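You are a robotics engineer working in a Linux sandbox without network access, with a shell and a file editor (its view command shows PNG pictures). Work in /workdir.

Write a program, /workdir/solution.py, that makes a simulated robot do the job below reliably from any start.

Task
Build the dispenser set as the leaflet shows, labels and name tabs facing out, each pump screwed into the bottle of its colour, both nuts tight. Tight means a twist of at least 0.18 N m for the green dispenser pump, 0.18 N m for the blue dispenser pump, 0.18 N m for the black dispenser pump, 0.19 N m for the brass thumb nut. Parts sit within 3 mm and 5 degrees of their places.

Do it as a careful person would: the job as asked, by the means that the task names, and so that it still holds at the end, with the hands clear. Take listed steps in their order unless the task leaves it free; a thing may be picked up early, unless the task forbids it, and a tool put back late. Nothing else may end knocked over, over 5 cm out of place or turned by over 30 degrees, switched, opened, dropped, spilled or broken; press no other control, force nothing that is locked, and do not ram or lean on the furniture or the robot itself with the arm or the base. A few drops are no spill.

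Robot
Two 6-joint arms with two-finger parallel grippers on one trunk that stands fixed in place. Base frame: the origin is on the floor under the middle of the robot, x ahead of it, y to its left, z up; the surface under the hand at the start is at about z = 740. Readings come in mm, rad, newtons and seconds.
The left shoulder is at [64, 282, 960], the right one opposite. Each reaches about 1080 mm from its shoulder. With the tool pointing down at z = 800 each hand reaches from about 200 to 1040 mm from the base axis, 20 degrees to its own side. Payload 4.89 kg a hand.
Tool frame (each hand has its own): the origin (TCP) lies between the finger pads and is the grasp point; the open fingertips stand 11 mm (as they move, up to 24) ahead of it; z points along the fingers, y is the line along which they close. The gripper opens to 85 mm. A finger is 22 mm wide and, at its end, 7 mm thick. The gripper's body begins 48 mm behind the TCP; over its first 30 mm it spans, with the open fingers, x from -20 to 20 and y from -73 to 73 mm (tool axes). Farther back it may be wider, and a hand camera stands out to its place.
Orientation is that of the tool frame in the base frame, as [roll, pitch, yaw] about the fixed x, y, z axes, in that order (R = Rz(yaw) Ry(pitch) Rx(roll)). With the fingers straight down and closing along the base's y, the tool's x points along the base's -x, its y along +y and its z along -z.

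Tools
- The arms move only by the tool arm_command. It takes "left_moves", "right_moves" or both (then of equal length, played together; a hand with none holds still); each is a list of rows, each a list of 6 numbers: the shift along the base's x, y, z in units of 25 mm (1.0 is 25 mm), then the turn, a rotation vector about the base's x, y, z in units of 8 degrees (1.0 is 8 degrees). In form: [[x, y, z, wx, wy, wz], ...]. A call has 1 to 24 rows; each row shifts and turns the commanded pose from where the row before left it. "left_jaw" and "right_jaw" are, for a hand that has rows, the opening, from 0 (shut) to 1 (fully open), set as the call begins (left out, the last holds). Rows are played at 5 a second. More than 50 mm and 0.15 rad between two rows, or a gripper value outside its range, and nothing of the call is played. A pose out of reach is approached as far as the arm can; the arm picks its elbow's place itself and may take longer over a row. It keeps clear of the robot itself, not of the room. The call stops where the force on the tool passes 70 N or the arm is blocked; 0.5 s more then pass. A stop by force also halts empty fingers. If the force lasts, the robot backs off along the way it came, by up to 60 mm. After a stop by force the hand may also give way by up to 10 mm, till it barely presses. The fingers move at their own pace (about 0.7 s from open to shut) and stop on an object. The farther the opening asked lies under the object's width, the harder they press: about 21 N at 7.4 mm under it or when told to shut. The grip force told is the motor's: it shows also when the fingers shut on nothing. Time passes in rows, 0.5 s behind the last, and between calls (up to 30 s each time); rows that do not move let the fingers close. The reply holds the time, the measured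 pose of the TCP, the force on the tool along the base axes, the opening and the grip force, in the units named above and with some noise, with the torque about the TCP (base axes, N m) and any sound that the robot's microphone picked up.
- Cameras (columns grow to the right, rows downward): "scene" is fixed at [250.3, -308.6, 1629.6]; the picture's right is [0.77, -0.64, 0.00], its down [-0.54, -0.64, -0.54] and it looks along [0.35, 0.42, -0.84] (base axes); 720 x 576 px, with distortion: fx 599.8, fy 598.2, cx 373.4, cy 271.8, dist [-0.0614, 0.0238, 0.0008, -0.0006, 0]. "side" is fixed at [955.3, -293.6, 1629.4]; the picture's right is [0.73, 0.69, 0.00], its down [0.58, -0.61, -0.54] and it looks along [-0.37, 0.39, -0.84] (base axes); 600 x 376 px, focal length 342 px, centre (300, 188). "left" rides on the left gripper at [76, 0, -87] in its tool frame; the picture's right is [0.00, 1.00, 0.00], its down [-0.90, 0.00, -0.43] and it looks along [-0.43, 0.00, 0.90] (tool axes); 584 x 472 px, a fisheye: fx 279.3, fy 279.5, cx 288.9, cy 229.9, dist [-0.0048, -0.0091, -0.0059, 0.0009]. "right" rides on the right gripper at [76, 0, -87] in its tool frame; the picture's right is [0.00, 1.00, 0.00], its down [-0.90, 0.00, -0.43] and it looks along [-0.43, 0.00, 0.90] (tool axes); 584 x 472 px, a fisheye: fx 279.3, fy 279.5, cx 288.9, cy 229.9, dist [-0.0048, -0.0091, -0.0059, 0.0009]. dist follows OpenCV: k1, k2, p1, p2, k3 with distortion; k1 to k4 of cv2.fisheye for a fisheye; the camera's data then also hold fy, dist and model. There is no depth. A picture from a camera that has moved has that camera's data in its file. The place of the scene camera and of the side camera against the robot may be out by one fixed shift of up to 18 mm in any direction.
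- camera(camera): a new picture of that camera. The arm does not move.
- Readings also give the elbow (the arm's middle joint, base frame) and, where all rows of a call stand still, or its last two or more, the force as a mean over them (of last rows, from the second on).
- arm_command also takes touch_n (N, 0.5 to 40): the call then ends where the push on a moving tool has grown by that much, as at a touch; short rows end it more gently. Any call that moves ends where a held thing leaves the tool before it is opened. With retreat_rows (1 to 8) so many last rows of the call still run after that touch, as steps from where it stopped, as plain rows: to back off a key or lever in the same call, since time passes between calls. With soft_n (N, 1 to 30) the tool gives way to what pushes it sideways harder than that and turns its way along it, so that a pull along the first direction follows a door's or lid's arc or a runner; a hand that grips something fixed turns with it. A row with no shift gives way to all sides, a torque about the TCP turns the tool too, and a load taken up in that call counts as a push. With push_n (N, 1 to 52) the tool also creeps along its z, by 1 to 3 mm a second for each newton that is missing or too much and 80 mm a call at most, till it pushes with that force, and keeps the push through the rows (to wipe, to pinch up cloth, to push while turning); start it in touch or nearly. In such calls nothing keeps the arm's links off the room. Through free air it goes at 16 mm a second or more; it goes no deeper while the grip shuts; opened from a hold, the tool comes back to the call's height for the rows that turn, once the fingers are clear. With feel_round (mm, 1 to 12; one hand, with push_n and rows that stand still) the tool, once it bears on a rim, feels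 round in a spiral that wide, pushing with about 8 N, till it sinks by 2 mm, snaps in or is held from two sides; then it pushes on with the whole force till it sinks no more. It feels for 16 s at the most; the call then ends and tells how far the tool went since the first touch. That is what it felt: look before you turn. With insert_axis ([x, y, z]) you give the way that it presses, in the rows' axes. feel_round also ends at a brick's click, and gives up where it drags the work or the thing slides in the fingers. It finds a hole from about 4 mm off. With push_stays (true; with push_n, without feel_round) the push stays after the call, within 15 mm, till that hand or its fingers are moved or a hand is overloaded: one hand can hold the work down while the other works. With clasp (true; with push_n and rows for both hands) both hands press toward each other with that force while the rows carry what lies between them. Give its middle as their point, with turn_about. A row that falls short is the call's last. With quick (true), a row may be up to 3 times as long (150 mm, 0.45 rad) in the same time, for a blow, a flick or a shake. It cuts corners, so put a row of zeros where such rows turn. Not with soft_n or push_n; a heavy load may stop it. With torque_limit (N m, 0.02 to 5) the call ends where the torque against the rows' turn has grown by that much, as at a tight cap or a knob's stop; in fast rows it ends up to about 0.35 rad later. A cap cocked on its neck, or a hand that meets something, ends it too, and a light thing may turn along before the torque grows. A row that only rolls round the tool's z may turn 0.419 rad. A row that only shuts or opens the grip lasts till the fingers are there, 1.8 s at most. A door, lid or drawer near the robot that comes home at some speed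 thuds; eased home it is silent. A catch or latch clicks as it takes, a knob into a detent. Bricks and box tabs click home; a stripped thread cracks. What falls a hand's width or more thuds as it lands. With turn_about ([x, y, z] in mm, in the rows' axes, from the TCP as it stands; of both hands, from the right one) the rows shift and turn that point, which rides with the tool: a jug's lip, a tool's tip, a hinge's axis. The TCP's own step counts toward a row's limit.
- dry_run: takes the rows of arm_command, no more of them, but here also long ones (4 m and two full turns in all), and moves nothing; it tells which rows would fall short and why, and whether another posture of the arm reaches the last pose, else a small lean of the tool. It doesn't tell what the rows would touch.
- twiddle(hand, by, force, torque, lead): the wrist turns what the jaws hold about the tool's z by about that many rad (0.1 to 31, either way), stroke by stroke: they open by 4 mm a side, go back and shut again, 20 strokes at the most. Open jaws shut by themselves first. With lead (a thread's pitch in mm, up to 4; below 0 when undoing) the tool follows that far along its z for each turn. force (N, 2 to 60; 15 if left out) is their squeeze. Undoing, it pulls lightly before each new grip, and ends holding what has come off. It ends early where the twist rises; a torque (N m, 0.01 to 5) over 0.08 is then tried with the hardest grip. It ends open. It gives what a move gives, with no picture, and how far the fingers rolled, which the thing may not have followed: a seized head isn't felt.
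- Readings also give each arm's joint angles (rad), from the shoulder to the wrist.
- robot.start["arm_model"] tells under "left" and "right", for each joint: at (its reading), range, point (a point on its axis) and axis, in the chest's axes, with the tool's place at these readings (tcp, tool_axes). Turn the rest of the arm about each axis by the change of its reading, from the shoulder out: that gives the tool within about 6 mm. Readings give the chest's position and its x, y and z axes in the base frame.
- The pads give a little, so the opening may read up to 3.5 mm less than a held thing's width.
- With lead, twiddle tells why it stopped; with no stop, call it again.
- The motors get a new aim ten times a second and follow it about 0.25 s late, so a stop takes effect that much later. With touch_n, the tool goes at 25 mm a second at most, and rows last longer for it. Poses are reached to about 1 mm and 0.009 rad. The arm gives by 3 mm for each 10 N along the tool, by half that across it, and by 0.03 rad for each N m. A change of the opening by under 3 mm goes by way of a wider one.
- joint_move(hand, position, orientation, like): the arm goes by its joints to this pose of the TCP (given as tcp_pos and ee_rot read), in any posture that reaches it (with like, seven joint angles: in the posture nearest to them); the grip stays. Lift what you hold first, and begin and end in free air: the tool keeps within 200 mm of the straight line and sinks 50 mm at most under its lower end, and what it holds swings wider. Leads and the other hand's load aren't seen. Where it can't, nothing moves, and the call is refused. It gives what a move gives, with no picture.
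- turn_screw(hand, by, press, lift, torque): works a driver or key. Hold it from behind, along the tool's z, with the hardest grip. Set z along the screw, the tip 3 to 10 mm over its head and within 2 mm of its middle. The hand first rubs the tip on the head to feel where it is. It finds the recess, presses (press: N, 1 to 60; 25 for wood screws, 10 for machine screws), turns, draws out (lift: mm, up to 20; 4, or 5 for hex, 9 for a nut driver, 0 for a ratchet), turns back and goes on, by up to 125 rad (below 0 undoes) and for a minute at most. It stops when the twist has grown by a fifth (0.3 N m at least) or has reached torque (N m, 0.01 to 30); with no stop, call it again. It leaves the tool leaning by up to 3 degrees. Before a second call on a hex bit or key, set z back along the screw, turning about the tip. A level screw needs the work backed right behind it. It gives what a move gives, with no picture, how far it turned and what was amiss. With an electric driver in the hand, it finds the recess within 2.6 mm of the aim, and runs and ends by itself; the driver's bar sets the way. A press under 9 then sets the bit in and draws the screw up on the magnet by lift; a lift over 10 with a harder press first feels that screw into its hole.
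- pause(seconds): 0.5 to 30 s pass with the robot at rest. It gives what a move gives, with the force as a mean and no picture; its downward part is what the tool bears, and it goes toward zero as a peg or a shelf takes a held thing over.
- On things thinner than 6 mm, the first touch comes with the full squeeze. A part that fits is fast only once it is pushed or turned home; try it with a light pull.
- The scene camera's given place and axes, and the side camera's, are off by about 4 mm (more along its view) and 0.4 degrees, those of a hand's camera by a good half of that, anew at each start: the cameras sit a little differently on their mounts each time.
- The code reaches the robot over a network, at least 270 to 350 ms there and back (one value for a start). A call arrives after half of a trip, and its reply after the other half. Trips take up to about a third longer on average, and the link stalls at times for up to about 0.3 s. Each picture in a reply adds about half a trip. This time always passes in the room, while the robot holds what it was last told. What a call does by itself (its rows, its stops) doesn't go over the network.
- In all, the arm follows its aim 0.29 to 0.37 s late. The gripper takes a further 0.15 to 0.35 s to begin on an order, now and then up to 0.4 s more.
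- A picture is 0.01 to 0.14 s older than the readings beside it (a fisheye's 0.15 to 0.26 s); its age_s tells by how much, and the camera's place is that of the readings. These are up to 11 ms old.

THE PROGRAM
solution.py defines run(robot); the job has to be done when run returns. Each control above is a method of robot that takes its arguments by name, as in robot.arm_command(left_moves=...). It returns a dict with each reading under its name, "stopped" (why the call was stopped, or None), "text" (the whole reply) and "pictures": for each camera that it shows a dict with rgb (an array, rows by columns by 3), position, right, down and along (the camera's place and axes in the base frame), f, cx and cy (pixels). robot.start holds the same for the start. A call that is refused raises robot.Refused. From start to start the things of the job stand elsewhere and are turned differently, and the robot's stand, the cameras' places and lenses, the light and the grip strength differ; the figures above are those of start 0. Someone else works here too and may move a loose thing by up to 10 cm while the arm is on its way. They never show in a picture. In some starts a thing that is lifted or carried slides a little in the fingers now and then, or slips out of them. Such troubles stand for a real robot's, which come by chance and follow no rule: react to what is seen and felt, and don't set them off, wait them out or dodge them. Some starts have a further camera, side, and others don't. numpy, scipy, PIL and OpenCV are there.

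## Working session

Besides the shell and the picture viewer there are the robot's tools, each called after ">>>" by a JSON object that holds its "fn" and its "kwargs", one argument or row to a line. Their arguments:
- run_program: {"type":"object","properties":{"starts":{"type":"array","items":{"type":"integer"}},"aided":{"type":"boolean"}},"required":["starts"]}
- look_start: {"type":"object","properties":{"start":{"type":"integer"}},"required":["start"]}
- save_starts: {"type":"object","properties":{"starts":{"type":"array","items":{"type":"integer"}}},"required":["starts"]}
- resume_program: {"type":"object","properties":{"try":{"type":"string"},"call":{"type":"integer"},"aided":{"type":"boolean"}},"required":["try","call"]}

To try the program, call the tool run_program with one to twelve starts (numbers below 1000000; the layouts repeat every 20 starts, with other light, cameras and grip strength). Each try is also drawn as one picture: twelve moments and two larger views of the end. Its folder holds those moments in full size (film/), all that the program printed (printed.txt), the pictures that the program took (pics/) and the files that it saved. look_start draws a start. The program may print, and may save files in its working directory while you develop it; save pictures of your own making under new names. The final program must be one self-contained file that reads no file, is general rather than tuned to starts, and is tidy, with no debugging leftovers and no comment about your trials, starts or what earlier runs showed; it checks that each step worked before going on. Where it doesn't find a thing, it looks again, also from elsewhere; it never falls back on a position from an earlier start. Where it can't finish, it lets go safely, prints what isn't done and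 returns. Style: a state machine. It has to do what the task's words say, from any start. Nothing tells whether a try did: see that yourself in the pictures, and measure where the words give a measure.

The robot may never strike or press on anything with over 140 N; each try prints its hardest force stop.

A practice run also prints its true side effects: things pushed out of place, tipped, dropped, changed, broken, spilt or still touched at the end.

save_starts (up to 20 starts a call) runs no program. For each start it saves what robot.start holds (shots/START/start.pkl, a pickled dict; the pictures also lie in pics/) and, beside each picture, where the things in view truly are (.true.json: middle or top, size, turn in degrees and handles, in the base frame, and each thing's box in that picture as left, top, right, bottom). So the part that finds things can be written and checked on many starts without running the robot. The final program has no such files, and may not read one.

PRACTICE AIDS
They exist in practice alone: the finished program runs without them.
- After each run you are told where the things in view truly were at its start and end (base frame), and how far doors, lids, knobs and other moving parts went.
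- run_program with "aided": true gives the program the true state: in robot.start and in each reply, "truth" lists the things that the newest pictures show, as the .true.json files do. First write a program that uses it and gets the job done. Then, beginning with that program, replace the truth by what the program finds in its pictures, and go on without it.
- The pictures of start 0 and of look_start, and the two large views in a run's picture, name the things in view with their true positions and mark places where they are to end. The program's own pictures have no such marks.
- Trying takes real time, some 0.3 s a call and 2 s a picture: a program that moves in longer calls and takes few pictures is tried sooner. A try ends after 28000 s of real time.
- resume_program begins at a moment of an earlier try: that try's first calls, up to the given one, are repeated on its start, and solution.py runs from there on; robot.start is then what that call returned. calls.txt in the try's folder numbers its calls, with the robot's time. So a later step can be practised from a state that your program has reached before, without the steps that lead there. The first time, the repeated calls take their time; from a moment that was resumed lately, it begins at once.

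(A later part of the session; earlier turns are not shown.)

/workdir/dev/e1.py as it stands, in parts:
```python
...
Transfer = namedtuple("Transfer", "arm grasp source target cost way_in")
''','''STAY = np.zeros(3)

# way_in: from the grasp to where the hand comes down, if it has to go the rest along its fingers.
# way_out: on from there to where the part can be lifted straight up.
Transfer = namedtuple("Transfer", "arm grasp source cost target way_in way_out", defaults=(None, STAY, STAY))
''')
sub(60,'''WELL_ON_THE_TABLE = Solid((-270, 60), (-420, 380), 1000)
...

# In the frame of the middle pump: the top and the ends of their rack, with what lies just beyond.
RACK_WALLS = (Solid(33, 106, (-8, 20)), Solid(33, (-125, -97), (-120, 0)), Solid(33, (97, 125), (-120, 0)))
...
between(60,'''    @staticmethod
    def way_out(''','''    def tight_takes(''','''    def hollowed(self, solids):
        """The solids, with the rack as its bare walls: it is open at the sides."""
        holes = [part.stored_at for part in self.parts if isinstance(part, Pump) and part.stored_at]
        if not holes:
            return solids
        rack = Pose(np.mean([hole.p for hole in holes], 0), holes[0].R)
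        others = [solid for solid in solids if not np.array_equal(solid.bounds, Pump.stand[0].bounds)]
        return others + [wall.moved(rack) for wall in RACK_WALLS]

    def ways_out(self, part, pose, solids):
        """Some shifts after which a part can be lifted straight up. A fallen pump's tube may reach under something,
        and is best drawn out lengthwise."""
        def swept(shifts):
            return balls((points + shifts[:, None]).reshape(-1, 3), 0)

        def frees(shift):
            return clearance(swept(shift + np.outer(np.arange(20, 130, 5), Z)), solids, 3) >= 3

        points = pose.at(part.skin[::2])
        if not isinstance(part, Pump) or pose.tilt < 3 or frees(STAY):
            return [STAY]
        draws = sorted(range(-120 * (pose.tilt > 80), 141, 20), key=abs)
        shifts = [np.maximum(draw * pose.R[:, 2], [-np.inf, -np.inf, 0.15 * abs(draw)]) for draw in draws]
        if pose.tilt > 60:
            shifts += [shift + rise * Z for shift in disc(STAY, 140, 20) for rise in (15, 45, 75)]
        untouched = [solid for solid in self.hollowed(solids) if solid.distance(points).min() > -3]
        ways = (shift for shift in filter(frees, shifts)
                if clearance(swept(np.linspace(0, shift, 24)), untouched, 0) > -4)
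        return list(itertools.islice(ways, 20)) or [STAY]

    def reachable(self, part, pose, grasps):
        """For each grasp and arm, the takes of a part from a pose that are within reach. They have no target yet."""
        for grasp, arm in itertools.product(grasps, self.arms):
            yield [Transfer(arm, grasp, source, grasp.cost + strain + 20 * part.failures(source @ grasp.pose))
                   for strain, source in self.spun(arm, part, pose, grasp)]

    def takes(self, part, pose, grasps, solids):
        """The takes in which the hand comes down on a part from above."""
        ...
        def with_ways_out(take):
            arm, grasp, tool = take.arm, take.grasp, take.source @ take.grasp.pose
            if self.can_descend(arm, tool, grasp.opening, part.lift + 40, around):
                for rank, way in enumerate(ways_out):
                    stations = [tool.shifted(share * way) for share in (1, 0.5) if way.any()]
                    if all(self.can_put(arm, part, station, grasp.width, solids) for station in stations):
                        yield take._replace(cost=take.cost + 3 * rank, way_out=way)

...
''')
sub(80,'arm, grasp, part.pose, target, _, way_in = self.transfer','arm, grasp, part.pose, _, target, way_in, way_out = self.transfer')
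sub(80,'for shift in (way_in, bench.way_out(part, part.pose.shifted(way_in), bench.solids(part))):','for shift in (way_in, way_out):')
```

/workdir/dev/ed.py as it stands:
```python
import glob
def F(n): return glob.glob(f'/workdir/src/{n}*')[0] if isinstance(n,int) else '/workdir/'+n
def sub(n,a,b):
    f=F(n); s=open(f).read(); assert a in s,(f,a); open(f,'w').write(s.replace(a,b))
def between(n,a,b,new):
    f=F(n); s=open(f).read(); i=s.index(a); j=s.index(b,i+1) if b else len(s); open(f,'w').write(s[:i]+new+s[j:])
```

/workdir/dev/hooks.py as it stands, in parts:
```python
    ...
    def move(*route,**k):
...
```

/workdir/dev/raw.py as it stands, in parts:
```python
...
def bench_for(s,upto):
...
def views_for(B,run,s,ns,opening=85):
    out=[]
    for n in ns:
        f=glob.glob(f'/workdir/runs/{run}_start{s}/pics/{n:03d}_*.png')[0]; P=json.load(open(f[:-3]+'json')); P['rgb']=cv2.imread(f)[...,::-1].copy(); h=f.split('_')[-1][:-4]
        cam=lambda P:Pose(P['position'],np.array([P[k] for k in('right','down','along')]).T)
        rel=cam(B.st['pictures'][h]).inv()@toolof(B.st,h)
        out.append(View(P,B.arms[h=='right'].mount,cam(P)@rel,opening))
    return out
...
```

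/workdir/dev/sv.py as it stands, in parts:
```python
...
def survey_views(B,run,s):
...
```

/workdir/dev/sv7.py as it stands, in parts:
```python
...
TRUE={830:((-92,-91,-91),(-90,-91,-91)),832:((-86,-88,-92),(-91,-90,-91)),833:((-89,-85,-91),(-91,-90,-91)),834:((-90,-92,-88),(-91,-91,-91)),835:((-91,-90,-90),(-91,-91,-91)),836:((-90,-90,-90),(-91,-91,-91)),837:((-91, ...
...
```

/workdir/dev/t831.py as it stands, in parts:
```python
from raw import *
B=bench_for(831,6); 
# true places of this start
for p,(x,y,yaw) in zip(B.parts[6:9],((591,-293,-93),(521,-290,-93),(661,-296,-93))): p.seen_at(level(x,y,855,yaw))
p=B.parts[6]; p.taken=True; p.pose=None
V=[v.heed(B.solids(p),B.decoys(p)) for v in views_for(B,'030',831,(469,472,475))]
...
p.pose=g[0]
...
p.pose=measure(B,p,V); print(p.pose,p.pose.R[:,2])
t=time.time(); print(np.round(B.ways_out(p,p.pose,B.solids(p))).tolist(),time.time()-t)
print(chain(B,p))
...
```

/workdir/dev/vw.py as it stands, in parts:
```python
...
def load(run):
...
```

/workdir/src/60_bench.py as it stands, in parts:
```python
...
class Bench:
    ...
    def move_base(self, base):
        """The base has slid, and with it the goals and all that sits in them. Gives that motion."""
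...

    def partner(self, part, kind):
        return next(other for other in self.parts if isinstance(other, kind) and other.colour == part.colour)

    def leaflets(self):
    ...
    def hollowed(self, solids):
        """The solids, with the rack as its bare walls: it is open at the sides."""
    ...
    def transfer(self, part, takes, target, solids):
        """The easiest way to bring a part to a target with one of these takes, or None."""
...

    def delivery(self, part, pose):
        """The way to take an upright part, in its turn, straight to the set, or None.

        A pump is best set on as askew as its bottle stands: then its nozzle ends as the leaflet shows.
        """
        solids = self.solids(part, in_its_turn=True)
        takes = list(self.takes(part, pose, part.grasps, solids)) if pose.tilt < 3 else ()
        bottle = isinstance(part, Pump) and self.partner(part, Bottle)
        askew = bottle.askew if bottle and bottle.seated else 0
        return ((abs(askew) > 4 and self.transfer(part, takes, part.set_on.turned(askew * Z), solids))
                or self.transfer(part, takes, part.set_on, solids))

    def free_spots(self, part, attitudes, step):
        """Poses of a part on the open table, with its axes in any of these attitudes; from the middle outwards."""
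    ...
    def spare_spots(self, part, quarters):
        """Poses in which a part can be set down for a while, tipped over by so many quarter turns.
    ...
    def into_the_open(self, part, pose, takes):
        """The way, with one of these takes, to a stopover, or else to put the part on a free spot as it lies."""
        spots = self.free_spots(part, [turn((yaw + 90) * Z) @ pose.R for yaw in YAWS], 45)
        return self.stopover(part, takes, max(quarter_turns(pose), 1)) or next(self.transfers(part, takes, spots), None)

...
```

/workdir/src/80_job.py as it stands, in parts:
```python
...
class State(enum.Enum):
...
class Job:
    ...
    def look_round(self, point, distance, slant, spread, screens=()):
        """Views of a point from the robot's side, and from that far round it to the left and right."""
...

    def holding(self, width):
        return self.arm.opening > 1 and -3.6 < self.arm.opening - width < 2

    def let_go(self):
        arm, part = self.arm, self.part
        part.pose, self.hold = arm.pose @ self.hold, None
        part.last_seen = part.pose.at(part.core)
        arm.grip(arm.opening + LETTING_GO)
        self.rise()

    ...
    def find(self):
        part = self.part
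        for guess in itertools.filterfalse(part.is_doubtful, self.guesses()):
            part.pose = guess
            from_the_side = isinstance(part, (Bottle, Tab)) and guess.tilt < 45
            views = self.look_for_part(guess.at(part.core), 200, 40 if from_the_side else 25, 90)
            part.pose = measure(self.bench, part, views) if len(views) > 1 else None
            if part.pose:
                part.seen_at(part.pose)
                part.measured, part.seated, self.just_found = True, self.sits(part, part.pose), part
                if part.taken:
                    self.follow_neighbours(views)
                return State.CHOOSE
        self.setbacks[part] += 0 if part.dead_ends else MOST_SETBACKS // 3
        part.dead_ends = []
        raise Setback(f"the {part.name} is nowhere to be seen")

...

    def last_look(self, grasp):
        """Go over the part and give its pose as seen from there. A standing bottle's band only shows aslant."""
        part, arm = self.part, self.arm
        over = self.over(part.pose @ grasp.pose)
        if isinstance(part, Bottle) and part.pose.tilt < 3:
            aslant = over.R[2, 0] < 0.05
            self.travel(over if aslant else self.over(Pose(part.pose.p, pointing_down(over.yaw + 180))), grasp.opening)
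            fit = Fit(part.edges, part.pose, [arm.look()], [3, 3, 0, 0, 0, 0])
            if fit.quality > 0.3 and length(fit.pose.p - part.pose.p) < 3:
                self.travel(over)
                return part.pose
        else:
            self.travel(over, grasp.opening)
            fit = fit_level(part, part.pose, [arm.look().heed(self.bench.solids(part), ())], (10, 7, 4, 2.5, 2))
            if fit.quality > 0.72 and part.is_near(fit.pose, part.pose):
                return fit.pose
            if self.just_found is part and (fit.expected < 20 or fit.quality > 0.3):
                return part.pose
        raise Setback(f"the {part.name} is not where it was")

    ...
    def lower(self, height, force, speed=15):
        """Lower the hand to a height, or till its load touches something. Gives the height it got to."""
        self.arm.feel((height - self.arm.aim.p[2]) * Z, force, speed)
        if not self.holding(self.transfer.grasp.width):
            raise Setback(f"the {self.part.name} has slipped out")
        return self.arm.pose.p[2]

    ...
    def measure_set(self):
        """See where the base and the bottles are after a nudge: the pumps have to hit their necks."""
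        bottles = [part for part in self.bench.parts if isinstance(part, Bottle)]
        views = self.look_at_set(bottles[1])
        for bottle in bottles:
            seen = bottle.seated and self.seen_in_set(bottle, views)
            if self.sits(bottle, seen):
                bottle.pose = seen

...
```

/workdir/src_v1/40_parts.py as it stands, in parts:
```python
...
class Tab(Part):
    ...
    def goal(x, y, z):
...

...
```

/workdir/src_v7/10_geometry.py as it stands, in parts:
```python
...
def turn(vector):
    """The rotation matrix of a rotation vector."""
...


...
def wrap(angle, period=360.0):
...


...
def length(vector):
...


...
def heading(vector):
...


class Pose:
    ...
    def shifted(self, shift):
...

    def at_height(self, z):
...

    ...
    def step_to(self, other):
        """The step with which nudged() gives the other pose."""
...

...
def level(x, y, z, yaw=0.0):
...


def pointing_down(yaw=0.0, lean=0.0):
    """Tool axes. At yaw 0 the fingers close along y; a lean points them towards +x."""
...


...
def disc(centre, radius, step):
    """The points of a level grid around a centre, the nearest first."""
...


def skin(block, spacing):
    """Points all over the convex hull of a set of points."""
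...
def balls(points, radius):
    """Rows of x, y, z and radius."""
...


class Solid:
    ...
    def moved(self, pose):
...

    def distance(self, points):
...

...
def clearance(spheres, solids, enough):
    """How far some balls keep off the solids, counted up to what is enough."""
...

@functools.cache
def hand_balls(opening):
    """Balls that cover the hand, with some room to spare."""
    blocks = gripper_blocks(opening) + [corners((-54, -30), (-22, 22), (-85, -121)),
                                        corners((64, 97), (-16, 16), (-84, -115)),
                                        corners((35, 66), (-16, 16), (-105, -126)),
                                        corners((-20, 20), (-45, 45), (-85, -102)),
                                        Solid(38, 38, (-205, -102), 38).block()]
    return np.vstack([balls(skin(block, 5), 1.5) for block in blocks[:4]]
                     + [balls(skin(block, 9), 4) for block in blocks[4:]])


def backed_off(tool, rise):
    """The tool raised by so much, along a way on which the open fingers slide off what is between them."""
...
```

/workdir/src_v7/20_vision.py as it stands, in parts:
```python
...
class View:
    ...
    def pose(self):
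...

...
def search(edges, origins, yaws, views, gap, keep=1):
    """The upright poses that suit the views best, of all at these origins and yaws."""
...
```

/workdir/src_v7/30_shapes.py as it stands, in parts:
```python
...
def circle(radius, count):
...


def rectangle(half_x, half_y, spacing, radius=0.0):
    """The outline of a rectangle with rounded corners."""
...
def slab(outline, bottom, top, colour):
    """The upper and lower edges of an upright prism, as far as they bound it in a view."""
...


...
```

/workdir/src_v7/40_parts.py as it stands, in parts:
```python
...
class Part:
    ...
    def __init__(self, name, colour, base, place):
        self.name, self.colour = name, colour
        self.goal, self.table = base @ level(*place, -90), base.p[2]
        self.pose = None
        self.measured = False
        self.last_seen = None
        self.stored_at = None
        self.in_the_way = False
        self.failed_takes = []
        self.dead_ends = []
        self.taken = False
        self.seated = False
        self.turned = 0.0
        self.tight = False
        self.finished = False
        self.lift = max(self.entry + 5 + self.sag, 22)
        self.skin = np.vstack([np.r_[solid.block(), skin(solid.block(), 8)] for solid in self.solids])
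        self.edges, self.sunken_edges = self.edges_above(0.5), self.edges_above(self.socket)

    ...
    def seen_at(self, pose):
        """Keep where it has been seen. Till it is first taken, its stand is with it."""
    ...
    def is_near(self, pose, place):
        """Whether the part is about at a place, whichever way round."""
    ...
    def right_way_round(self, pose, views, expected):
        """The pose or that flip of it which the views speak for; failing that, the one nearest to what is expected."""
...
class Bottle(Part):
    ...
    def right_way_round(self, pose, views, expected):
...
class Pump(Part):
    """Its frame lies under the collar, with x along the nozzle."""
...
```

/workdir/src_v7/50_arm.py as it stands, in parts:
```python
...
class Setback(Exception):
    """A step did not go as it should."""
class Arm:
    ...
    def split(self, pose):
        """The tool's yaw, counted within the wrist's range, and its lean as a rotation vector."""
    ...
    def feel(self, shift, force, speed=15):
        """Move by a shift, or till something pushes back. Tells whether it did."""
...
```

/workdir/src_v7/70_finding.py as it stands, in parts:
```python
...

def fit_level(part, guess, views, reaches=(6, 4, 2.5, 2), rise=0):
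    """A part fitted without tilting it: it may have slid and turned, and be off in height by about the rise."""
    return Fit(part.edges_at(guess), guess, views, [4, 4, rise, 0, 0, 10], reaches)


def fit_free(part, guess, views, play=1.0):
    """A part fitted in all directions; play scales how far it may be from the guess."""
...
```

View /workdir/v/a.png

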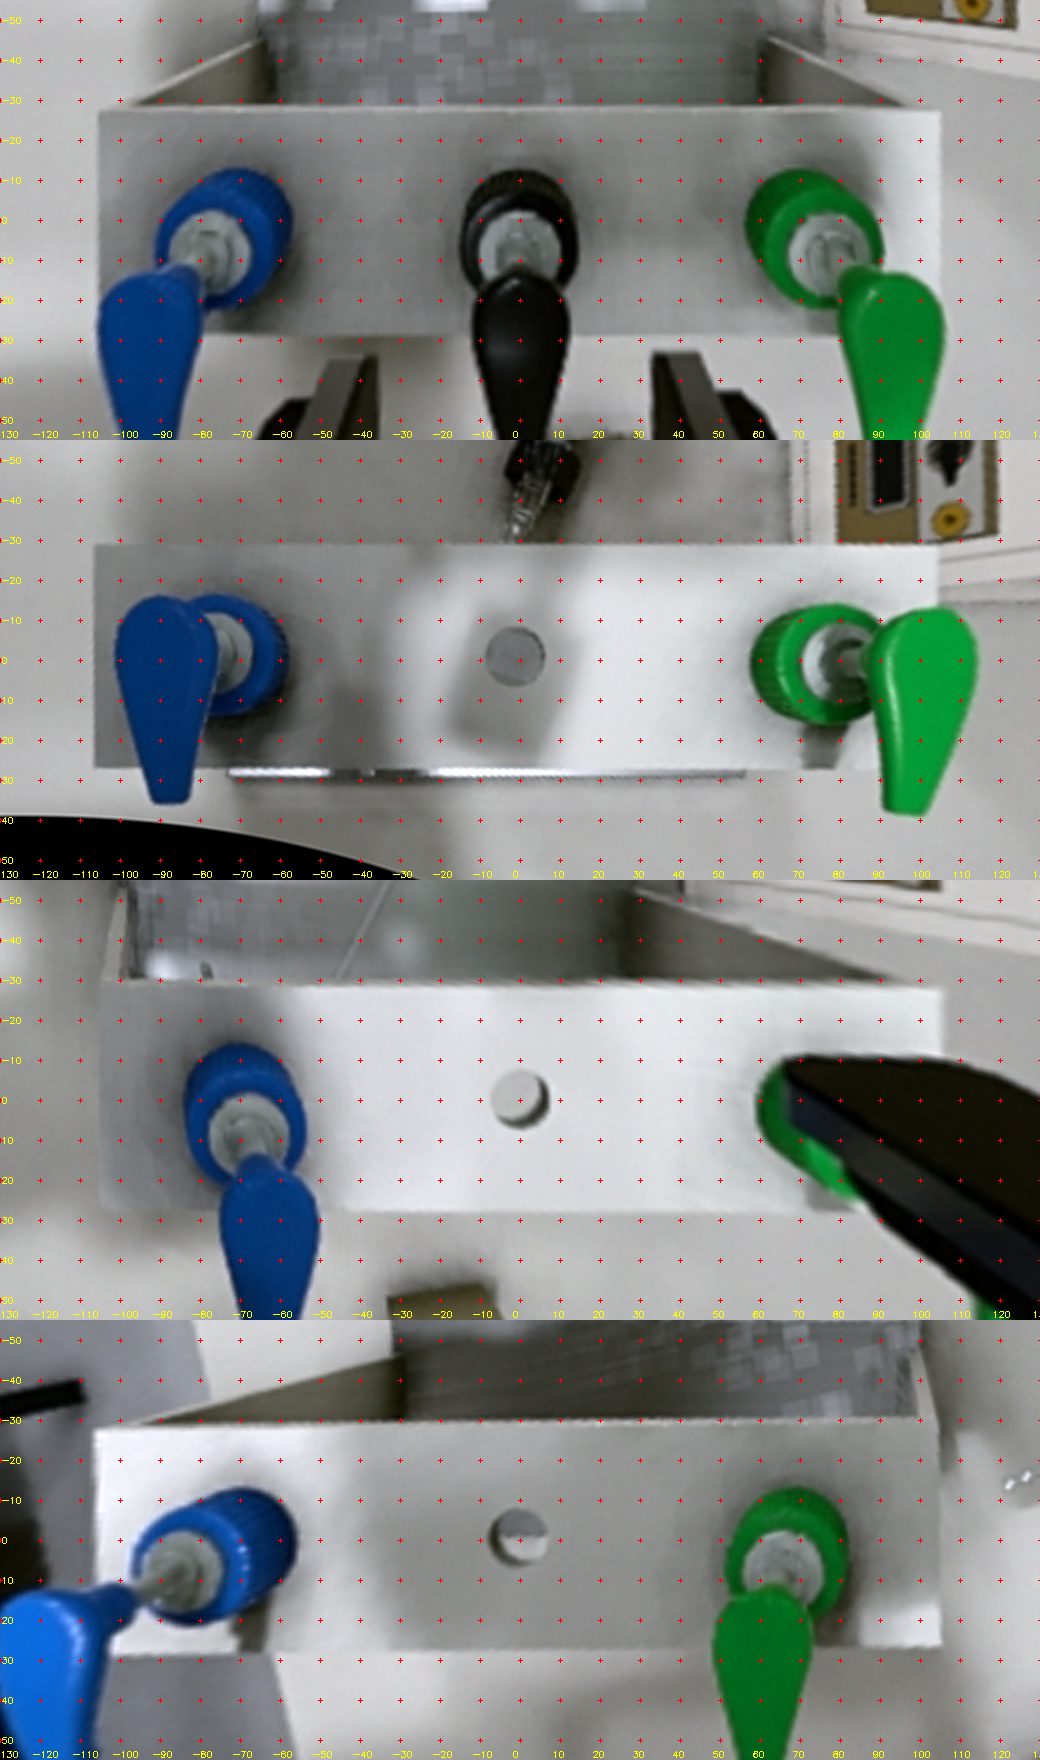

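```bash
cd /workdir/dev && export OMP_NUM_THREADS=1 OPENBLAS_NUM_THREADS=1; cat > t3.py <<'E'
from sv import *
def rack_edges(spacing,foot):
    edges = slab(rectangle(28, 105.5, spacing), -4, 0, "steel")
    if foot: edges+= slab(rectangle(45, 105.5, spacing), -115, -111, "steel")
    for y in (-70, 0, 70):
        edges += rim(circle(7.3, 12), y * Y, "steel")
    return edges
def go(tag,V,R0,Rt):
  for foot in (0,1):
    t=time.time()
    gs=search(rack_edges(12,foot), disc(R0.p,130,5), R0.yaw+np.arange(-30,31,3), V, 3, 4)
    fs=[Fit(rack_edges(5,foot),g,V,[5,5,0,0,0,4]) for g in [R0]+gs]
    print(tag,foot,*[f'{length(f.pose.p-Rt.p):.1f}/{wrap(f.pose.yaw-Rt.yaw):.1f} q{f.quality:.2f} |' for f in fs],f'{time.time()-t:.0f}s',flush=True)
if sys.argv[1]=='a':
    T=bench_for(831,6); views,fit,ns=survey_views(T,'030',831)
    R=level(591,-293,855,-92.5); R2=level(484.5,-264,855,-103.5)
    for ns,Rt in (((469,472,475),R),((578,581,584),R2),((588,591,594),R2),((668,671,674),R2),((616,619,622),R2)):
        go(ns,views_for(T,'030',831,ns),R,Rt)
else:
  for s in range(832,842):
    T=bench_for(s,0); views,fit,ns=survey_views(T,'030',s); R=T.parts[6].pose
    go(s,[views[i] for i in (0,1,3)],R.shifted([30,-20,0]),R)
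E
python3 t3.py a > /tmp/a & python3 t3.py b > /tmp/b; wait; cat /tmp/a /tmp/b
```

```text
(469, 472, 475) 0 0.8/-0.3 q0.69 | 0.8/-0.2 q0.69 | 126.8/3.6 q0.32 | 128.4/-21.6 q0.35 | 116.4/27.4 q0.31 | 6s
(469, 472, 475) 1 0.6/-0.1 q0.61 | 0.6/0.4 q0.59 | 128.3/-21.7 q0.32 | 112.0/26.7 q0.29 | 102.7/0.4 q0.35 | 10s
(578, 581, 584) 0 110.9/11.8 q0.17 | 2.0/0.5 q0.64 | 169.0/-9.4 q0.28 | 137.3/34.9 q0.24 | 69.6/2.2 q0.31 | 7s
(578, 581, 584) 1 110.6/11.8 q0.14 | 2.1/0.7 q0.57 | 156.4/1.9 q0.30 | 204.8/-0.9 q0.27 | 197.7/41.4 q0.29 | 12s
(588, 591, 594) 0 110.4/12.1 q0.11 | 2.0/0.8 q0.65 | 155.5/0.4 q0.29 | 143.1/29.5 q0.27 | 202.8/-12.6 q0.34 | 7s
(588, 591, 594) 1 109.2/12.2 q0.10 | 2.2/0.7 q0.54 | 199.3/12.5 q0.36 | 162.9/12.3 q0.38 | 144.9/11.6 q0.30 | 12s
(668, 671, 674) 0 112.4/11.0 q0.10 | 1.8/0.6 q0.74 | 146.1/31.4 q0.29 | 82.9/37.6 q0.21 | 163.8/28.5 q0.25 | 7s
(668, 671, 674) 1 109.9/10.5 q0.10 | 1.8/0.6 q0.63 | 203.3/-13.3 q0.27 | 104.6/17.6 q0.24 | 163.2/12.2 q0.29 | 13s
(616, 619, 622) 0 111.9/14.4 q0.21 | 1.9/0.5 q0.64 | 70.0/0.6 q0.46 | 181.2/35.5 q0.41 | 129.6/41.0 q0.32 | 5s
(616, 619, 622) 1 112.8/13.4 q0.17 | 1.9/0.3 q0.62 | 101.1/3.1 q0.34 | 193.6/41.6 q0.30 | 69.4/0.3 q0.40 | 11s
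832 0 36.9/-0.7 q0.22 | 7.5/0.0 q0.61 | 19.3/-2.3 q0.28 | 17.0/0.0 q0.55 | 62.7/0.0 q0.44 | 5s
832 1 37.4/-1.4 q0.19 | 0.8/0.0 q0.61 | 22.8/0.0 q0.44 | 63.5/0.1 q0.40 | 94.1/-0.1 q0.36 | 11s
833 0 35.9/1.9 q0.15 | 6.8/-0.2 q0.57 | 20.2/4.1 q0.24 | 14.8/-0.1 q0.54 | 63.1/-0.2 q0.49 | 6s
833 1 38.0/0.0 q0.16 | 0.5/-0.2 q0.59 | 63.0/-0.2 q0.44 | 60.1/-0.2 q0.38 | 26.9/-0.4 q0.23 | 12s
834 0 33.6/0.1 q0.20 | 7.3/-0.2 q0.57 | 20.0/-0.2 q0.50 | 62.8/-0.2 q0.40 | 20.3/-3.5 q0.28 | 6s
834 1 33.1/-1.0 q0.19 | 1.3/-0.2 q0.60 | 20.1/-0.2 q0.48 | 62.7/-0.0 q0.36 | 42.1/-0.3 q0.41 | 13s
835 0 34.4/0.1 q0.23 | 4.6/0.2 q0.62 | 20.9/0.2 q0.54 | 20.4/3.1 q0.35 | 63.4/0.3 q0.48 | 5s
835 1 33.8/0.5 q0.23 | 0.4/0.3 q0.69 | 23.0/0.3 q0.52 | 63.1/0.4 q0.44 | 21.1/0.3 q0.28 | 10s
836 0 34.5/0.3 q0.18 | 6.4/0.1 q0.58 | 16.2/0.1 q0.52 | 21.3/0.3 q0.23 | 63.8/0.1 q0.45 | 5s
836 1 35.4/-0.5 q0.18 | 1.0/-0.0 q0.60 | 23.5/0.0 q0.46 | 64.0/0.0 q0.38 | 41.0/-0.0 q0.42 | 10s
837 0 38.0/-0.1 q0.23 | 10.4/0.0 q0.59 | 70.8/27.9 q0.37 | 17.2/0.0 q0.50 | 24.3/-0.3 q0.26 | 6s
837 1 37.8/-0.1 q0.18 | 1.5/0.0 q0.59 | 89.5/29.9 q0.29 | 25.0/-0.0 q0.27 | 96.1/-0.5 q0.42 | 11s
838 0 35.8/0.7 q0.18 | 6.3/-0.0 q0.57 | 21.0/3.2 q0.28 | 21.8/-0.0 q0.54 | 63.9/-0.0 q0.47 | 7s
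838 1 34.4/-0.0 q0.21 | 0.5/-0.0 q0.60 | 21.6/-0.0 q0.48 | 63.9/0.0 q0.42 | 24.4/-5.4 q0.22 | 11s
839 0 35.7/-0.2 q0.22 | 4.7/0.1 q0.54 | 21.1/0.1 q0.47 | 65.0/0.6 q0.49 | 19.9/0.8 q0.24 | 4s
839 1 34.3/1.4 q0.21 | 2.0/0.2 q0.61 | 30.0/0.3 q0.43 | 18.0/0.1 q0.44 | 65.6/0.8 q0.41 | 10s
840 0 33.6/-1.1 q0.18 | 7.0/0.4 q0.51 | 15.6/0.3 q0.47 | 19.9/3.1 q0.23 | 69.7/26.8 q0.28 | 5s
840 1 34.1/-0.2 q0.17 | 1.0/0.2 q0.56 | 23.7/0.2 q0.41 | 45.0/0.1 q0.37 | 64.1/0.2 q0.36 | 10s
841 0 34.6/-0.0 q0.23 | 7.7/-0.1 q0.59 | 16.9/-0.1 q0.55 | 62.8/-0.1 q0.51 | 21.4/3.4 q0.32 | 4s
841 1 35.1/-0.9 q0.20 | 0.9/-0.2 q0.64 | 19.5/-0.2 q0.52 | 63.6/-0.1 q0.49 | 21.6/2.9 q0.28 | 8s
```

```bash
cd /workdir/dev && export OMP_NUM_THREADS=1 OPENBLAS_NUM_THREADS=1; cat > e2.py <<'E'
from ed import *
s=open(F(30)).read().rstrip('\n')+'''


@functools.cache
def rack_edges(spacing):
    """The pumps' rack has its frame in its middle hole, with y along the row."""
    edges = slab(rectangle(28, 105.5, spacing), -4, 0, "steel")
    for y in (-70, 0, 70):
        edges += rim(circle(7.3, 12), y * Y, "steel")
    return edges + slab(rectangle(45, 105.5, spacing), -115, -111, "steel")


'''
open(F(30),'w').write(s)
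sub(60,'''# way_out: on from there to where the part can be lifted straight up.
Transfer = namedtuple("Transfer", "arm grasp source cost target way_in way_out", defaults=(None, STAY, STAY))
''','''# way_out: the shifts that lead on from there to where the part can be lifted straight up.
Transfer = namedtuple("Transfer", "arm grasp source cost target way_in way_out", defaults=(None, np.zeros(3), ()))
''')
sub(60,'STAY = np.zeros(3)\n\n','')
sub(60,"# In the frame of the middle pump: the top and the ends of their rack, with what lies just beyond.","# In the rack's frame: its top and its ends, with what lies just beyond. It is open at the sides.")
sub(60,'''    def partner(self, part, kind):
        return next(other for other in self.parts if isinstance(other, kind) and other.colour == part.colour)
''','''    def every(self, kind):
        return [part for part in self.parts if isinstance(part, kind)]

    def partner(self, part, kind):
        return next(other for other in self.every(kind) if other.colour == part.colour)

    @property
    def rack(self):
        """The pose of the pumps' rack, once they have all been seen in it."""
        holes = [pump.stored_at.p for pump in self.every(Pump) if pump.stored_at]
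        return level(*np.mean(holes, 0), heading(holes[2] - holes[1]) + 90) if len(holes) == 3 else None

    def move_rack(self, rack):
        """The rack has slid, and with it the pumps that hang in it."""
        motion = rack @ self.rack.inv()
        for pump in self.every(Pump):
            hole = motion @ pump.stored_at
            if pump.pose and pump.is_near(pump.pose, pump.stored_at):
                pump.seen_at(motion @ pump.pose)
            pump.stored_at = hole
''')
between(60,'''    def hollowed(''','''    def reachable(''','''    def ways_out(self, part, pose, solids):
        """Some ways to where a part can be lifted straight up. A fallen pump's tube may reach under something:
        it is drawn out lengthwise, or else raised a little and moved sideways."""
        def swept(shifts):
            return balls((points + shifts[:, None]).reshape(-1, 3), 0)

        def frees(way):
            return clearance(swept(sum(way) + np.outer(np.arange(20, 130, 5), Z)), solids, 3) >= 3

        def is_clear(way):
            tracks = (np.linspace(0, shift, 24) + sum(way[:index]) for index, shift in enumerate(way))
            return all(clearance(swept(track), walls, 0) > -4 for track in tracks)

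        points = pose.at(part.skin[::2])
        if not isinstance(part, Pump) or pose.tilt < 3 or frees(()):
            return [()]
        draws = sorted(range(-120 * (pose.tilt > 80), 141, 20), key=abs)
        ways = [(np.maximum(draw * pose.R[:, 2], [-np.inf, -np.inf, 0.15 * abs(draw)]),) for draw in draws]
        ways += [(rise * Z, shift) for shift in disc(np.zeros(3), 140, 20) for rise in (60, 30, 5) if pose.tilt > 60]
        walls = [solid for solid in self.with_open_rack(solids) if solid.distance(points).min() > -3]
        ways = list(itertools.islice(filter(is_clear, filter(frees, ways)), 20))
        return ways[3 * part.snags:] or ways or [()]

    def with_open_rack(self, solids):
        others = [solid for solid in solids if not np.array_equal(solid.bounds, Pump.stand[0].bounds)]
        return others + [wall.moved(self.rack) for wall in RACK_WALLS] if self.rack else solids

''')
sub(60,'''                    stations = [tool.shifted(share * way) for share in (1, 0.5) if way.any()]
''','''                    stations = [tool.shifted(sum(way) - share * way[-1]) for share in (0, 0.5) if way]
''')
sub(40,'''        self.failed_takes = []
''','''        self.failed_takes = []
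        self.snags = 0
''')
sub(70,'''def fit_level(''','''def sight_rack(views, expected):
    """The best fit of the pumps' rack in and around the pose in which it is expected."""
    guesses = search(rack_edges(14), disc(expected.p, 130, 5), expected.yaw + np.arange(-30, 31, 3), views, 3, 4)
    fits = [Fit(rack_edges(5), guess, views, [5, 5, 0, 0, 0, 4]) for guess in (expected, *guesses)]
    return max(fits, key=lambda fit: fit.quality + 0.1 * (fit is fits[0]))


def fit_level(''')
sub(80,'''    def holding(self, width):''','''    def follow_rack(self):
        """The rack stands loose too, and a fallen pump has to go back into it."""
        rack = self.bench.rack
        views = self.look_round(rack.p, 210, 22, 70) if rack else []
        fit = len(views) > 1 and sight_rack(views, rack)
        if fit and fit.quality > 0.48 and length(rack.step_to(fit.pose)) > 3:
            self.bench.move_rack(fit.pose)

    def holding(self, width):''')
sub(80,'''        part = self.part
        for guess in itertools.filterfalse(''','''        part = self.part
        if isinstance(part, Pump):
            self.follow_rack()
        for guess in itertools.filterfalse(''')
sub(80,'arm, grasp, part.pose, _, target, way_in, way_out = self.transfer','arm, grasp, part.pose, _, target, way_in, _ = self.transfer')
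between(80,'''        for shift in (way_in, way_out):''','''    def last_look(''','''        self.lift_out()
        return State.PLACE if part.is_near(target, part.set_on) else State.SET_DOWN

    def lift_out(self):
        """A fallen pump is lifted by feel, and put back if its tube snags."""
        part, arm, take = self.part, self.arm, self.transfer
        trail = [arm.aim]
        for shift in filter(np.any, (take.way_in, *take.way_out)):
            arm.feel(shift, 5, speed=25)
            trail.append(arm.aim)
        lifted = arm.aim.at_height(max(trail[0].p[2] + part.lift, arm.aim.p[2] + 5))
        if isinstance(part, Pump) and part.pose.tilt > 60 and arm.feel(lifted.p - arm.aim.p, 4 + part.snags, speed=25):
            arm.move(*reversed(trail), speed=40)
            self.let_go()
            part.snags += 1
            raise Setback(f"the {part.name} is caught on something")
        arm.move(lifted, speed=60)

''')
sub(80,"bottles = [part for part in self.bench.parts if isinstance(part, Bottle)]","bottles = self.bench.every(Bottle)")
sub(60,'''        """The way, with one of these takes, to a stopover, or else to put the part on a free spot as it lies."""
        spots = self.free_spots(part, [turn((yaw + 90) * Z) @ pose.R for yaw in YAWS], 45)
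''','''        """The way, with one of these takes, to a stopover, or else to put the part on a free spot as it is.
        A pump can only lie there."""
        attitudes = [turn((yaw + 90) * Z) @ pose.R for yaw in YAWS]
        spots = self.spare_spots(part, 1) if isinstance(part, Pump) else self.free_spots(part, attitudes, 45)
''')
sub(60,"abs(askew) > 4 and","abs(askew) > 7 and")
E
python3 e2.py; sed -i 's/print(np.round(B.ways_out(p,p.pose,B.solids(p))).tolist(),/print([np.round(sum(w)).tolist() for w in B.ways_out(p,p.pose,B.solids(p))],/' t831.py; python3 t831.py; awk 'length>120' ../src/*.py
```

```text
[[610.9, -226.3, 751.0] yaw 151.2 tilt 90.0, [627.4, -180.1, 744.6] yaw 157.3 tilt 90.0]
[610.7, -225.5, 750.6] yaw 150.9 tilt 90.0 [0.49 0.87 0.  ]
[[60.0, 60.0, 60.0], [-40.0, 80.0, 60.0], [-60.0, 80.0, 60.0], [80.0, 60.0, 60.0], [-40.0, 100.0, 60.0], [-80.0, 80.0, 60.0], [80.0, 80.0, 60.0], [-60.0, 100.0, 60.0], [100.0, 60.0, 60.0], [-40.0, 120.0, 60.0], [-80.0, 100.0, 60.0], [80.0, 100.0, 60.0], [100.0, 80.0, 60.0], [-60.0, 120.0, 60.0]] 0.9346563816070557
 rw16c81l36>t90l14 rw28c48l45>t0l45 OK 29s
(array([ 0.,  0., 60.]), array([-40.,  80.,   0.])) [598.4, -209.0, 776.4] yaw 150.9 tilt 144.0 [406.4, -180.0, 754.0] yaw -90.0 tilt 90.0 [397.9, -187.9, 784.9] yaw -90.0 tilt 165.7
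```

```bash
cd /workdir/dev && export OMP_NUM_THREADS=1 OPENBLAS_NUM_THREADS=1; cat > e3.py <<'E'
from ed import *
sub(60,'''        spots = self.spare_spots(part, 1) if isinstance(part, Pump) else self.free_spots(part, attitudes, 45)
''','''        would_fall = isinstance(part, Pump) and pose.tilt < 60
        spots = self.spare_spots(part, 1) if would_fall else self.free_spots(part, attitudes, 45)
''')
sub(60,'''or else to put the part on a free spot as it is.
        A pump can only lie there."""''','''or else to any free spot."""''')
between(80,'''        if isinstance(part, Pump) and part.pose.tilt > 60 and arm.feel''','''    def last_look(''','''        if isinstance(part, Pump) and part.pose.tilt > 60 and self.bear(lifted.p - arm.aim.p, 4 + part.snags):
            arm.move(*reversed(trail), speed=40)
            self.let_go()
            part.snags += 1
            raise Setback(f"the {part.name} is caught on something")
        arm.move(lifted, speed=60)

''')
sub(80,'''            arm.feel(shift, 5, speed=25)
            trail''','''            self.bear(shift, 5)
            trail''')
sub(80,'''        self.arm.feel((height - self.arm.aim.p[2]) * Z, force, speed)
        if not self.holding(self.transfer.grasp.width):
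            raise Setback(f"the {self.part.name} has slipped out")
''','''        self.bear((height - self.arm.aim.p[2]) * Z, force, speed)
''')
sub(80,'''    def let_go(self):''','''    def bear(self, shift, force, speed=25):
        """Move the held part by a shift, or till it touches something. Tells whether it did."""
        touched = self.arm.feel(shift, force, speed)
        if not self.holding(self.transfer.grasp.width):
            raise Setback(f"the {self.part.name} has slipped out")
        return touched

    def let_go(self):''')
E
python3 e3.py; awk 'length>120' ../src/*.py; cd ..; dev/build dev "import hooks; logged.LIMIT=520; logged.HOOK=P=hooks.Lost; P.RUN,P.START,P.UPTO,P.NEAR='030',831,6,(650,-198,740)"
```

```text
(no output)
```

>>> {"fn": "resume_program", "kwargs": {
  "try": "030_start831",
  "call": 414,
  "aided": true
}}

```text
start 831: the program ran to its end; ended at 1543 s after 210 calls; force stops 0; side effects: none; picture: runs/032_start831/film.png
truly, at the start (base frame, mm): body wash bottle middle [537.0, 282.0, 804.0], turned -114.0 degrees; green name tab middle [393.0, 186.0, 759.0], turned -81.0 degrees; conditioner bottle middle [740.0, 316.0, 804.0], turned -67.0 degrees; blue name tab middle [432.0, 192.0, 759.0], turned -81.0 degrees; lotion bottle middle [572.0, 201.0, 804.0], turned 176.0 degrees; black name tab middle [353.0, 180.0, 759.0], turned -81.0 degrees; locking bar middle [485.0, -42.0, 756.0], turned -90.0 degrees; drip trough middle [409.0, -9.0, 748.0], turned -94.0 degrees; green dispenser pump middle [661.0, -296.0, 811.0], turned -93.0 degrees; blue dispenser pump middle [521.0, -290.0, 811.0], turned -93.0 degrees; black dispenser pump middle [591.0, -293.0, 811.0], turned -93.0 degrees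; brass thumb nut middle [423.0, -218.0, 747.0], turned 37.0 degrees; brass thumb nut middle [366.0, -186.0, 747.0], turned -159.0 degrees; black dispenser pump head middle [591.0, -298.0, 896.0], slid to -0.0 (shut 0.0, open 11.0); blue dispenser pump head middle [521.0, -295.0, 896.0], slid to -0.0 (shut 0.0, open 11.0); green dispenser pump head middle [661.0, -301.0, 896.0], slid to -0.0 (shut 0.0, open 11.0)
truly, at the end (base frame, mm): body wash bottle middle [635.0, 73.0, 810.0], turned -91.0 degrees; green name tab middle [393.0, 186.0, 759.0], turned -81.0 degrees; conditioner bottle middle [636.0, 1.0, 810.0], turned -90.0 degrees; blue name tab middle [432.0, 192.0, 759.0], turned -81.0 degrees; lotion bottle middle [635.0, -72.0, 810.0], turned -90.0 degrees; black name tab middle [353.0, 180.0, 759.0], turned -81.0 degrees; locking bar middle [636.0, 1.0, 856.0], turned -90.0 degrees; drip trough middle [409.0, -9.0, 748.0], turned -94.0 degrees; green dispenser pump middle [663.0, -298.0, 811.0], turned -97.0 degrees; blue dispenser pump middle [521.0, -290.0, 811.0], turned -93.0 degrees; black dispenser pump middle [635.0, -72.0, 817.0], turned -92.0 degrees; brass thumb nut middle [635.0, 128.0, 865.0], turned 27.0 degrees; brass thumb nut middle [635.0, -128.0, 865.0], turned -169.0 degrees; grid frame middle [415.0, -655.0, 754.0], turned -90.0 degrees; frame rest middle [415.0, -655.0, 746.0], turned -90.0 degrees; clutch motor middle [460.0, 585.0, 750.0], turned -84.0 degrees
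truly, parts that move: black dispenser pump head slides from 0 (shut) to 11 (open) mm: -0 at the start, -0 to -0 on the way, -0 at the end; blue dispenser pump head slides from 0 (shut) to 11 (open) mm: -0 at the start, -0 to -0 on the way, -0 at the end; green dispenser pump head slides from 0 (shut) to 11 (open) mm: -0 at the start, -0 to -0 on the way, -0 at the end
Not done: blue pump, green pump, drip trough, black name tab, blue name tab, green name tab.
calls 210 real 382 cpu 91
```

```bash
cd /workdir && dev/rng 032 831 55 165 150 | grep -v -E "shot|jaw: 1.0|HOLDFIT" | head -70
```

```text
#56 over q 0.86 0.86 n 71 black pump [609.8,-225.1,757.1] 152.6 t91.0 | TRUE ([591,-263,844] 152.0 t0,90)
#57 r 2 [616.3,-217.1,805.2] [-2.054] w 41.0 g0 F [0.2,-0.8,0.9] 
#58 r 6 {touch_n: 4} [615.5,-217,773.8] [-2.054] w 41.0 g0 F [0.1,-0.4,-0.3] 
#59 r 3 [614.6,-216.8,774.9] [-2.054] w 41.0 g0 F [0.7,1,-0.3] 
#59 TRANSFER right w 28 tool [615,-215.9,775.4] -117.2 t179.0 to [406.4,-179.5,753.6] -90.0 t90.0 tool [397.4,-172.5,770.7] -0.0 t158.0
#60 r 3 {jaw: 0.0} [614.6,-216.9,774.8] [-2.054] w 28.2 g40 F [0.09,0.1,0.08] 
#61 r 12 {touch_n: 5} [613.8,-217.3,835.5] [-2.054] w 28.2 g41 F [0.5,1.1,-0.4] 
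#62 r 20 {touch_n: 5} [554.8,-136.9,835.5] [-2.052] w 28.2 g41 F [-0.5,-0.2,-0.1] 
#63 r 15 {touch_n: 4} [555.4,-136.5,907.4] [-2.054] w 28.2 g41 F [0.5,1.2,-0.1] 
#64 r 1 [555.5,-136.5,907.4] [-2.054] w 28.2 g40 F [-0.04,-0.19,-0.21] 
#64 STATE SET_DOWN black pump 1174.7 125 43
#65 r 19 [398.5,-173.1,902.5] [-0.002] w 28.2 g40 F [0.6,-1,-0.1] 
#67 held q 0.44 0.34 n 42 black pump [406.4,-180.1,886] -90.2 t90.3 | TRUE ([450,-181,975] -90.0 t0,89)
#68 r 24 {touch_n: 4} [398.5,-172.3,784.4] [-0.004] w 28.2 g40 F [-0.2,-0.2,-0.7] 
#69 r 5 {touch_n: 4} [398.5,-172.1,772.8] [-0.002] w 28.2 g40 F [0.5,0.4,1.7] STOP5 
#70 r 3 {jaw: 0.4} [398.4,-172.4,774.2] [-0.003] w 34.7 g1 F [-0.49,-1.6,2.74] 
#71 r 5 [399.1,-156.4,813.7] [-0.003] w 34.4 g0 F [-0.4,0.5,-0.6] 
#71 STATE FIND black pump 1195.7 142 46
#72 r 6 [397.3,-156.6,971.5] [-0.002] w 34.4 g0 F [-0.6,-0.4,-0.7] 
#82 guess q 0.28 0.30 n 718 black pump [406.4,-178.9,756.3] -90.1 t90.3 | TRUE ([451,-184,843] -90.0 t0,90)
#92 measure q 0.08 0.07 n 107 black pump [406.6,-183,756.2] -90.4 t90.0 | TRUE ([451,-184,843] -90.0 t0,90)
#92 STATE PICK black pump 1253.1 181 60
#93 r 17 {jaw: 0.48} [382.3,-172,808.8] [-2.943] w 41.3 g0 F [-0.3,0.9,0.7] 
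#95 over q 0.73 0.73 n 78 black pump [404.5,-182.1,756.2] -89.6 t90.0 | TRUE ([451,-184,843] -90.0 t0,90)
#96 r 2 [381.5,-173.4,797.2] [-2.932] w 41.3 g0 F [-0.8,0.4,-0.4] 
#97 r 6 {touch_n: 4} [382.4,-178.5,770.7] [-2.934] w 41.3 g0 F [0.5,-0.4,-0.5] 
#98 r 3 [381.9,-179.2,770.7] [-2.934] w 41.3 g0 F [0.6,0,-1.5] 
#98 TRANSFER right w 28 tool [382.8,-179.8,770.7] -168.6 t133.8 to [591,-293,854.6] -53.0 t0.0 tool [595.1,-278.7,878.4] -106.2 t135.0
#99 r 3 {jaw: 0.0} [381.9,-179.2,770.8] [-2.934] w 28.0 g41 F [-0.07,-0.2,0.03] 
#100 r 24 {touch_n: 4} [382,-178.6,887.8] [-2.934] w 28.0 g40 F [0.7,0.3,-1] 
#101 r 3 {touch_n: 4} [381.7,-179.8,903.6] [-2.934] w 28.0 g40 F [-0.4,0.2,0.1] 
#102 r 1 [381.8,-179.7,903.6] [-2.934] w 28.0 g40 F [0.15,-0.02,-0.06] 
#102 STATE SET_DOWN black pump 1289.2 206 70
#103 r 24 [597.9,-223.6,932] [-1.857] w 28.0 g40 F [0.2,-0.8,-0.3] 
#104 r 7 [597.4,-278.5,1010] [-1.857] w 28.0 g40 F [-0.4,1,-0.7] 
#106 held q 0.32 0.22 n 38 black pump [592.5,-292.7,986.5] -53.2 t0.1 | TRUE ([593,-295,984] -54.0 t0,1)
#107 r 3 [596.3,-277.8,995.3] [-1.857] w 28.0 g41 F [0,0,-0.6] 
#108 r 24 {touch_n: 3.5} [596.4,-277.4,881.1] [-1.855] w 28.0 g40 F [-0.2,-0.3,2] 
#109 r 2 {touch_n: 3.5} [596.5,-277.4,881.1] [-1.856] w 28.0 g40 F [0.6,0.5,0.9] STOP2 
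#110 r 3 {jaw: 0.4} [596.4,-278.4,881.1] [-1.855] w 33.8 g0 F [-0.1,0.08,0.08] 
#111 r 6 [597.8,-278.2,944.5] [-1.857] w 33.8 g0 F [0,0.4,-0.1] 
#111 STATE FIND black pump 1314.5 226 72
#112 r 1 [597,-277.8,971.9] [-1.855] w 33.8 g0 F [-0.1,-0.6,0.1] 
#121 guess q 0.43 0.53 n 804 black pump [591.5,-291.9,857.8] -53.1 t0.1 | TRUE ([592,-295,855] -59.0 t0,0)
#131 measure q 0.13 0.13 n 234 black pump [591.4,-294.5,854.6] -56.4 t0.0 | TRUE ([592,-295,855] -59.0 t0,0)
#131 STATE PICK black pump 1365.0 261 85
#132 r 23 {jaw: 0.48} [593.1,-295.9,949.6] [2.154] w 41.1 g0 F [-0.7,0.4,0] 
#134 over q 0.91 0.91 n 78 black pump [591.7,-294.7,854.6] -55.1 t0.0 | TRUE ([592,-295,855] -59.0 t0,0)
#135 r 2 [593.7,-295.1,936] [2.181] w 41.1 g0 F [0,1.2,1.3] 
#136 r 11 {touch_n: 4} [592.3,-293.7,882.8] [2.181] w 41.1 g0 F [-0.1,0.9,0.8] 
#137 r 3 [592.7,-294.1,883.3] [2.181] w 41.1 g0 F [0.4,-0.8,-0.7] 
#137 TRANSFER right w 28 tool [591.4,-294.5,883.6] 123.6 t180.0 to [635.1,-71.6,864] 86.0 t0.0 tool [635.1,-71.6,893] -94.0 t180.0
#138 r 3 {jaw: 0.0} [593,-294.1,883] [2.181] w 28.6 g41 F [0.04,-0.16,0.41] 
#139 r 13 [592.5,-295.6,1016.2] [2.182] w 28.6 g40 F [0.3,0.1,-0.1] 
#139 STATE PLACE black pump 1388.6 272 85
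#140 r 24 [634.9,-71.3,1035.5] [-1.643] w 28.6 g41 F [0.7,0.7,-0.5] 
#141 r 1 [636.5,-72.4,1023.7] [-1.643] w 28.6 g40 F [-0.8,0.2,-0.2] 
#143 held q 0.14 0.14 n 57 black pump [635.6,-72.4,995.3] 85.9 t0.1 | TRUE ([636,-73,995] 82.0 t0,0)
#144 r 1 [635.6,-70.8,1020] [-1.643] w 28.6 g40 F [0,0.2,-0.3] 
#145 r 23 {touch_n: 3} [636,-71.2,905.7] [-1.643] w 28.6 g41 F [0.3,0.2,-0.6] 
#146 r 3 [635.7,-71.1,906.9] [-1.643] w 28.6 g40 F [0.2,-1.2,-0.9] 
#147 r 3 [636.7,-71.5,906.6] [-1.643] w 28.6 g40 F [0.3,0,0.2] 
#148 r 3 [635.5,-70.8,906.7] [-1.643] w 28.6 g40 F [0.1,-0.5,0.3] 
#149 r 3 [635.4,-72.3,906.6] [-1.643] w 28.6 g40 F [0,0.4,-1.1] 
#150 r 3 [636,-71.4,907.3] [-1.643] w 28.6 g40 F [0.5,0.2,0.2] 
#151 r 8 {touch_n: 6} [635.9,-72,894.1] [-1.643] w 28.6 g40 F [-0.6,0.9,1.1] STOP8 
#152 r 3 {jaw: 0.41} [635.8,-72,894.1] [-1.643] w 34.4 g0 F [-0.11,-0.09,0.32] 
#153 r 7 [636.1,-70.9,958.7] [-1.643] w 34.4 g0 F [0.4,0,-0.1] 
#153 STATE CHECK black pump 1423.4 301 89
#155 set q 0.52 0.52 n 78 black pump [634.5,-71.6,864.8] 85.7 t0.4 | TRUE ([636,-72,866] 82.0 t0,0)
```

```bash
cd /workdir/dev && export OMP_NUM_THREADS=1 OPENBLAS_NUM_THREADS=1; cat > sv8.py <<'E'
from sv import *
exec(open('/workdir/dev/sv7.py').read().split('\n')[1])
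for s in map(int,sys.argv[1:]):
    run='030'; rs=f'{run}_start{s}'
    T=bench_for(s,13); views,fit,ns=survey_views(T,run,s); T.move_base(fit.pose)
    d=f'/workdir/runs/{rs}/pics/'
    js=sorted((int(f.split('/')[-1].split('_')[0]),json.load(open(f))) for f in glob.glob(d+'*.json') if 'true' not in f and '/000_' not in f)
    out=[]
    for k,p in enumerate(T.parts[6:9]):
        b=T.parts[k]
        i=[i for i,(n,P) in enumerate(js) if length(np.array(P['position'])-(p.goal.at(p.core)-200*pointing_down(0,35)[:,2]))<15][-1]
        V=views_for(T,run,s,[js[j][0] for j in (i-1,i,i+1)]); W=views_for(T,run,s,[js[j][0] for j in (i+2,i+3,i+4)])
        f=fit_free(p,p.goal,V,.25); g=fit_free(p,p.goal,V); bb=b.right_way_round(fit_free(b,b.goal,W,.25).pose,W,b.goal).yaw
        t=TRUE[s][0][k]; out.append(f'{t}: {f.pose.yaw-t:+.1f} {g.pose.yaw-t:+.1f} b{bb-TRUE[s][1][k]:+.1f}')
    print(s,' | '.join(out),flush=True)
E
python3 sv8.py 830 832 833 834 835 > /tmp/a & python3 sv8.py 836 837 838 839 840 841 > /tmp/b; wait; cat /tmp/a /tmp/b
```

```text
830 -92: +1.1 +1.0 b-1.1 | -91: +0.8 +0.7 b+1.0 | -91: +0.9 +1.0 b+0.1
832 -86: -0.0 +0.7 b-0.7 | -88: +0.5 +0.9 b-0.6 | -92: +0.7 +0.5 b-0.6
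833 -89: +0.4 +0.7 b-1.3 | -85: -0.3 +0.4 b+1.0 | -91: +0.3 +0.2 b+1.4
834 -90: +0.3 +0.4 b+0.3 | -92: +0.1 -0.2 b+2.0 | -88: +0.8 +1.1 b+1.1
835 -91: +1.3 +1.4 b+1.2 | -90: +0.8 +1.0 b+0.1 | -90: +0.6 +0.7 b+0.3
836 -90: +0.9 +1.1 b+0.5 | -90: +0.3 +0.3 b+1.4 | -90: +0.4 +0.5 b-0.2
837 -91: +1.5 +1.5 b+0.5 | -90: +0.8 +0.8 b+0.2 | -90: +0.8 +0.8 b-1.2
838 -95: +2.2 +1.9 b-0.5 | -94: +1.7 +1.4 b+1.7 | -96: -1.0 -2.1 b-1.2
839 -91: +1.1 +1.2 b+0.2 | -90: +0.7 +0.8 b+0.4 | -87: +0.1 +0.6 b+0.1
840 -87: +0.6 +1.1 b-0.2 | -90: +0.1 +0.2 b+0.9 | -94: +1.3 +1.0 b+0.0
841 -90: +0.2 +0.4 b-0.4 | -88: -0.2 +0.0 b+1.1 | -92: +0.8 +0.5 b+1.5
```

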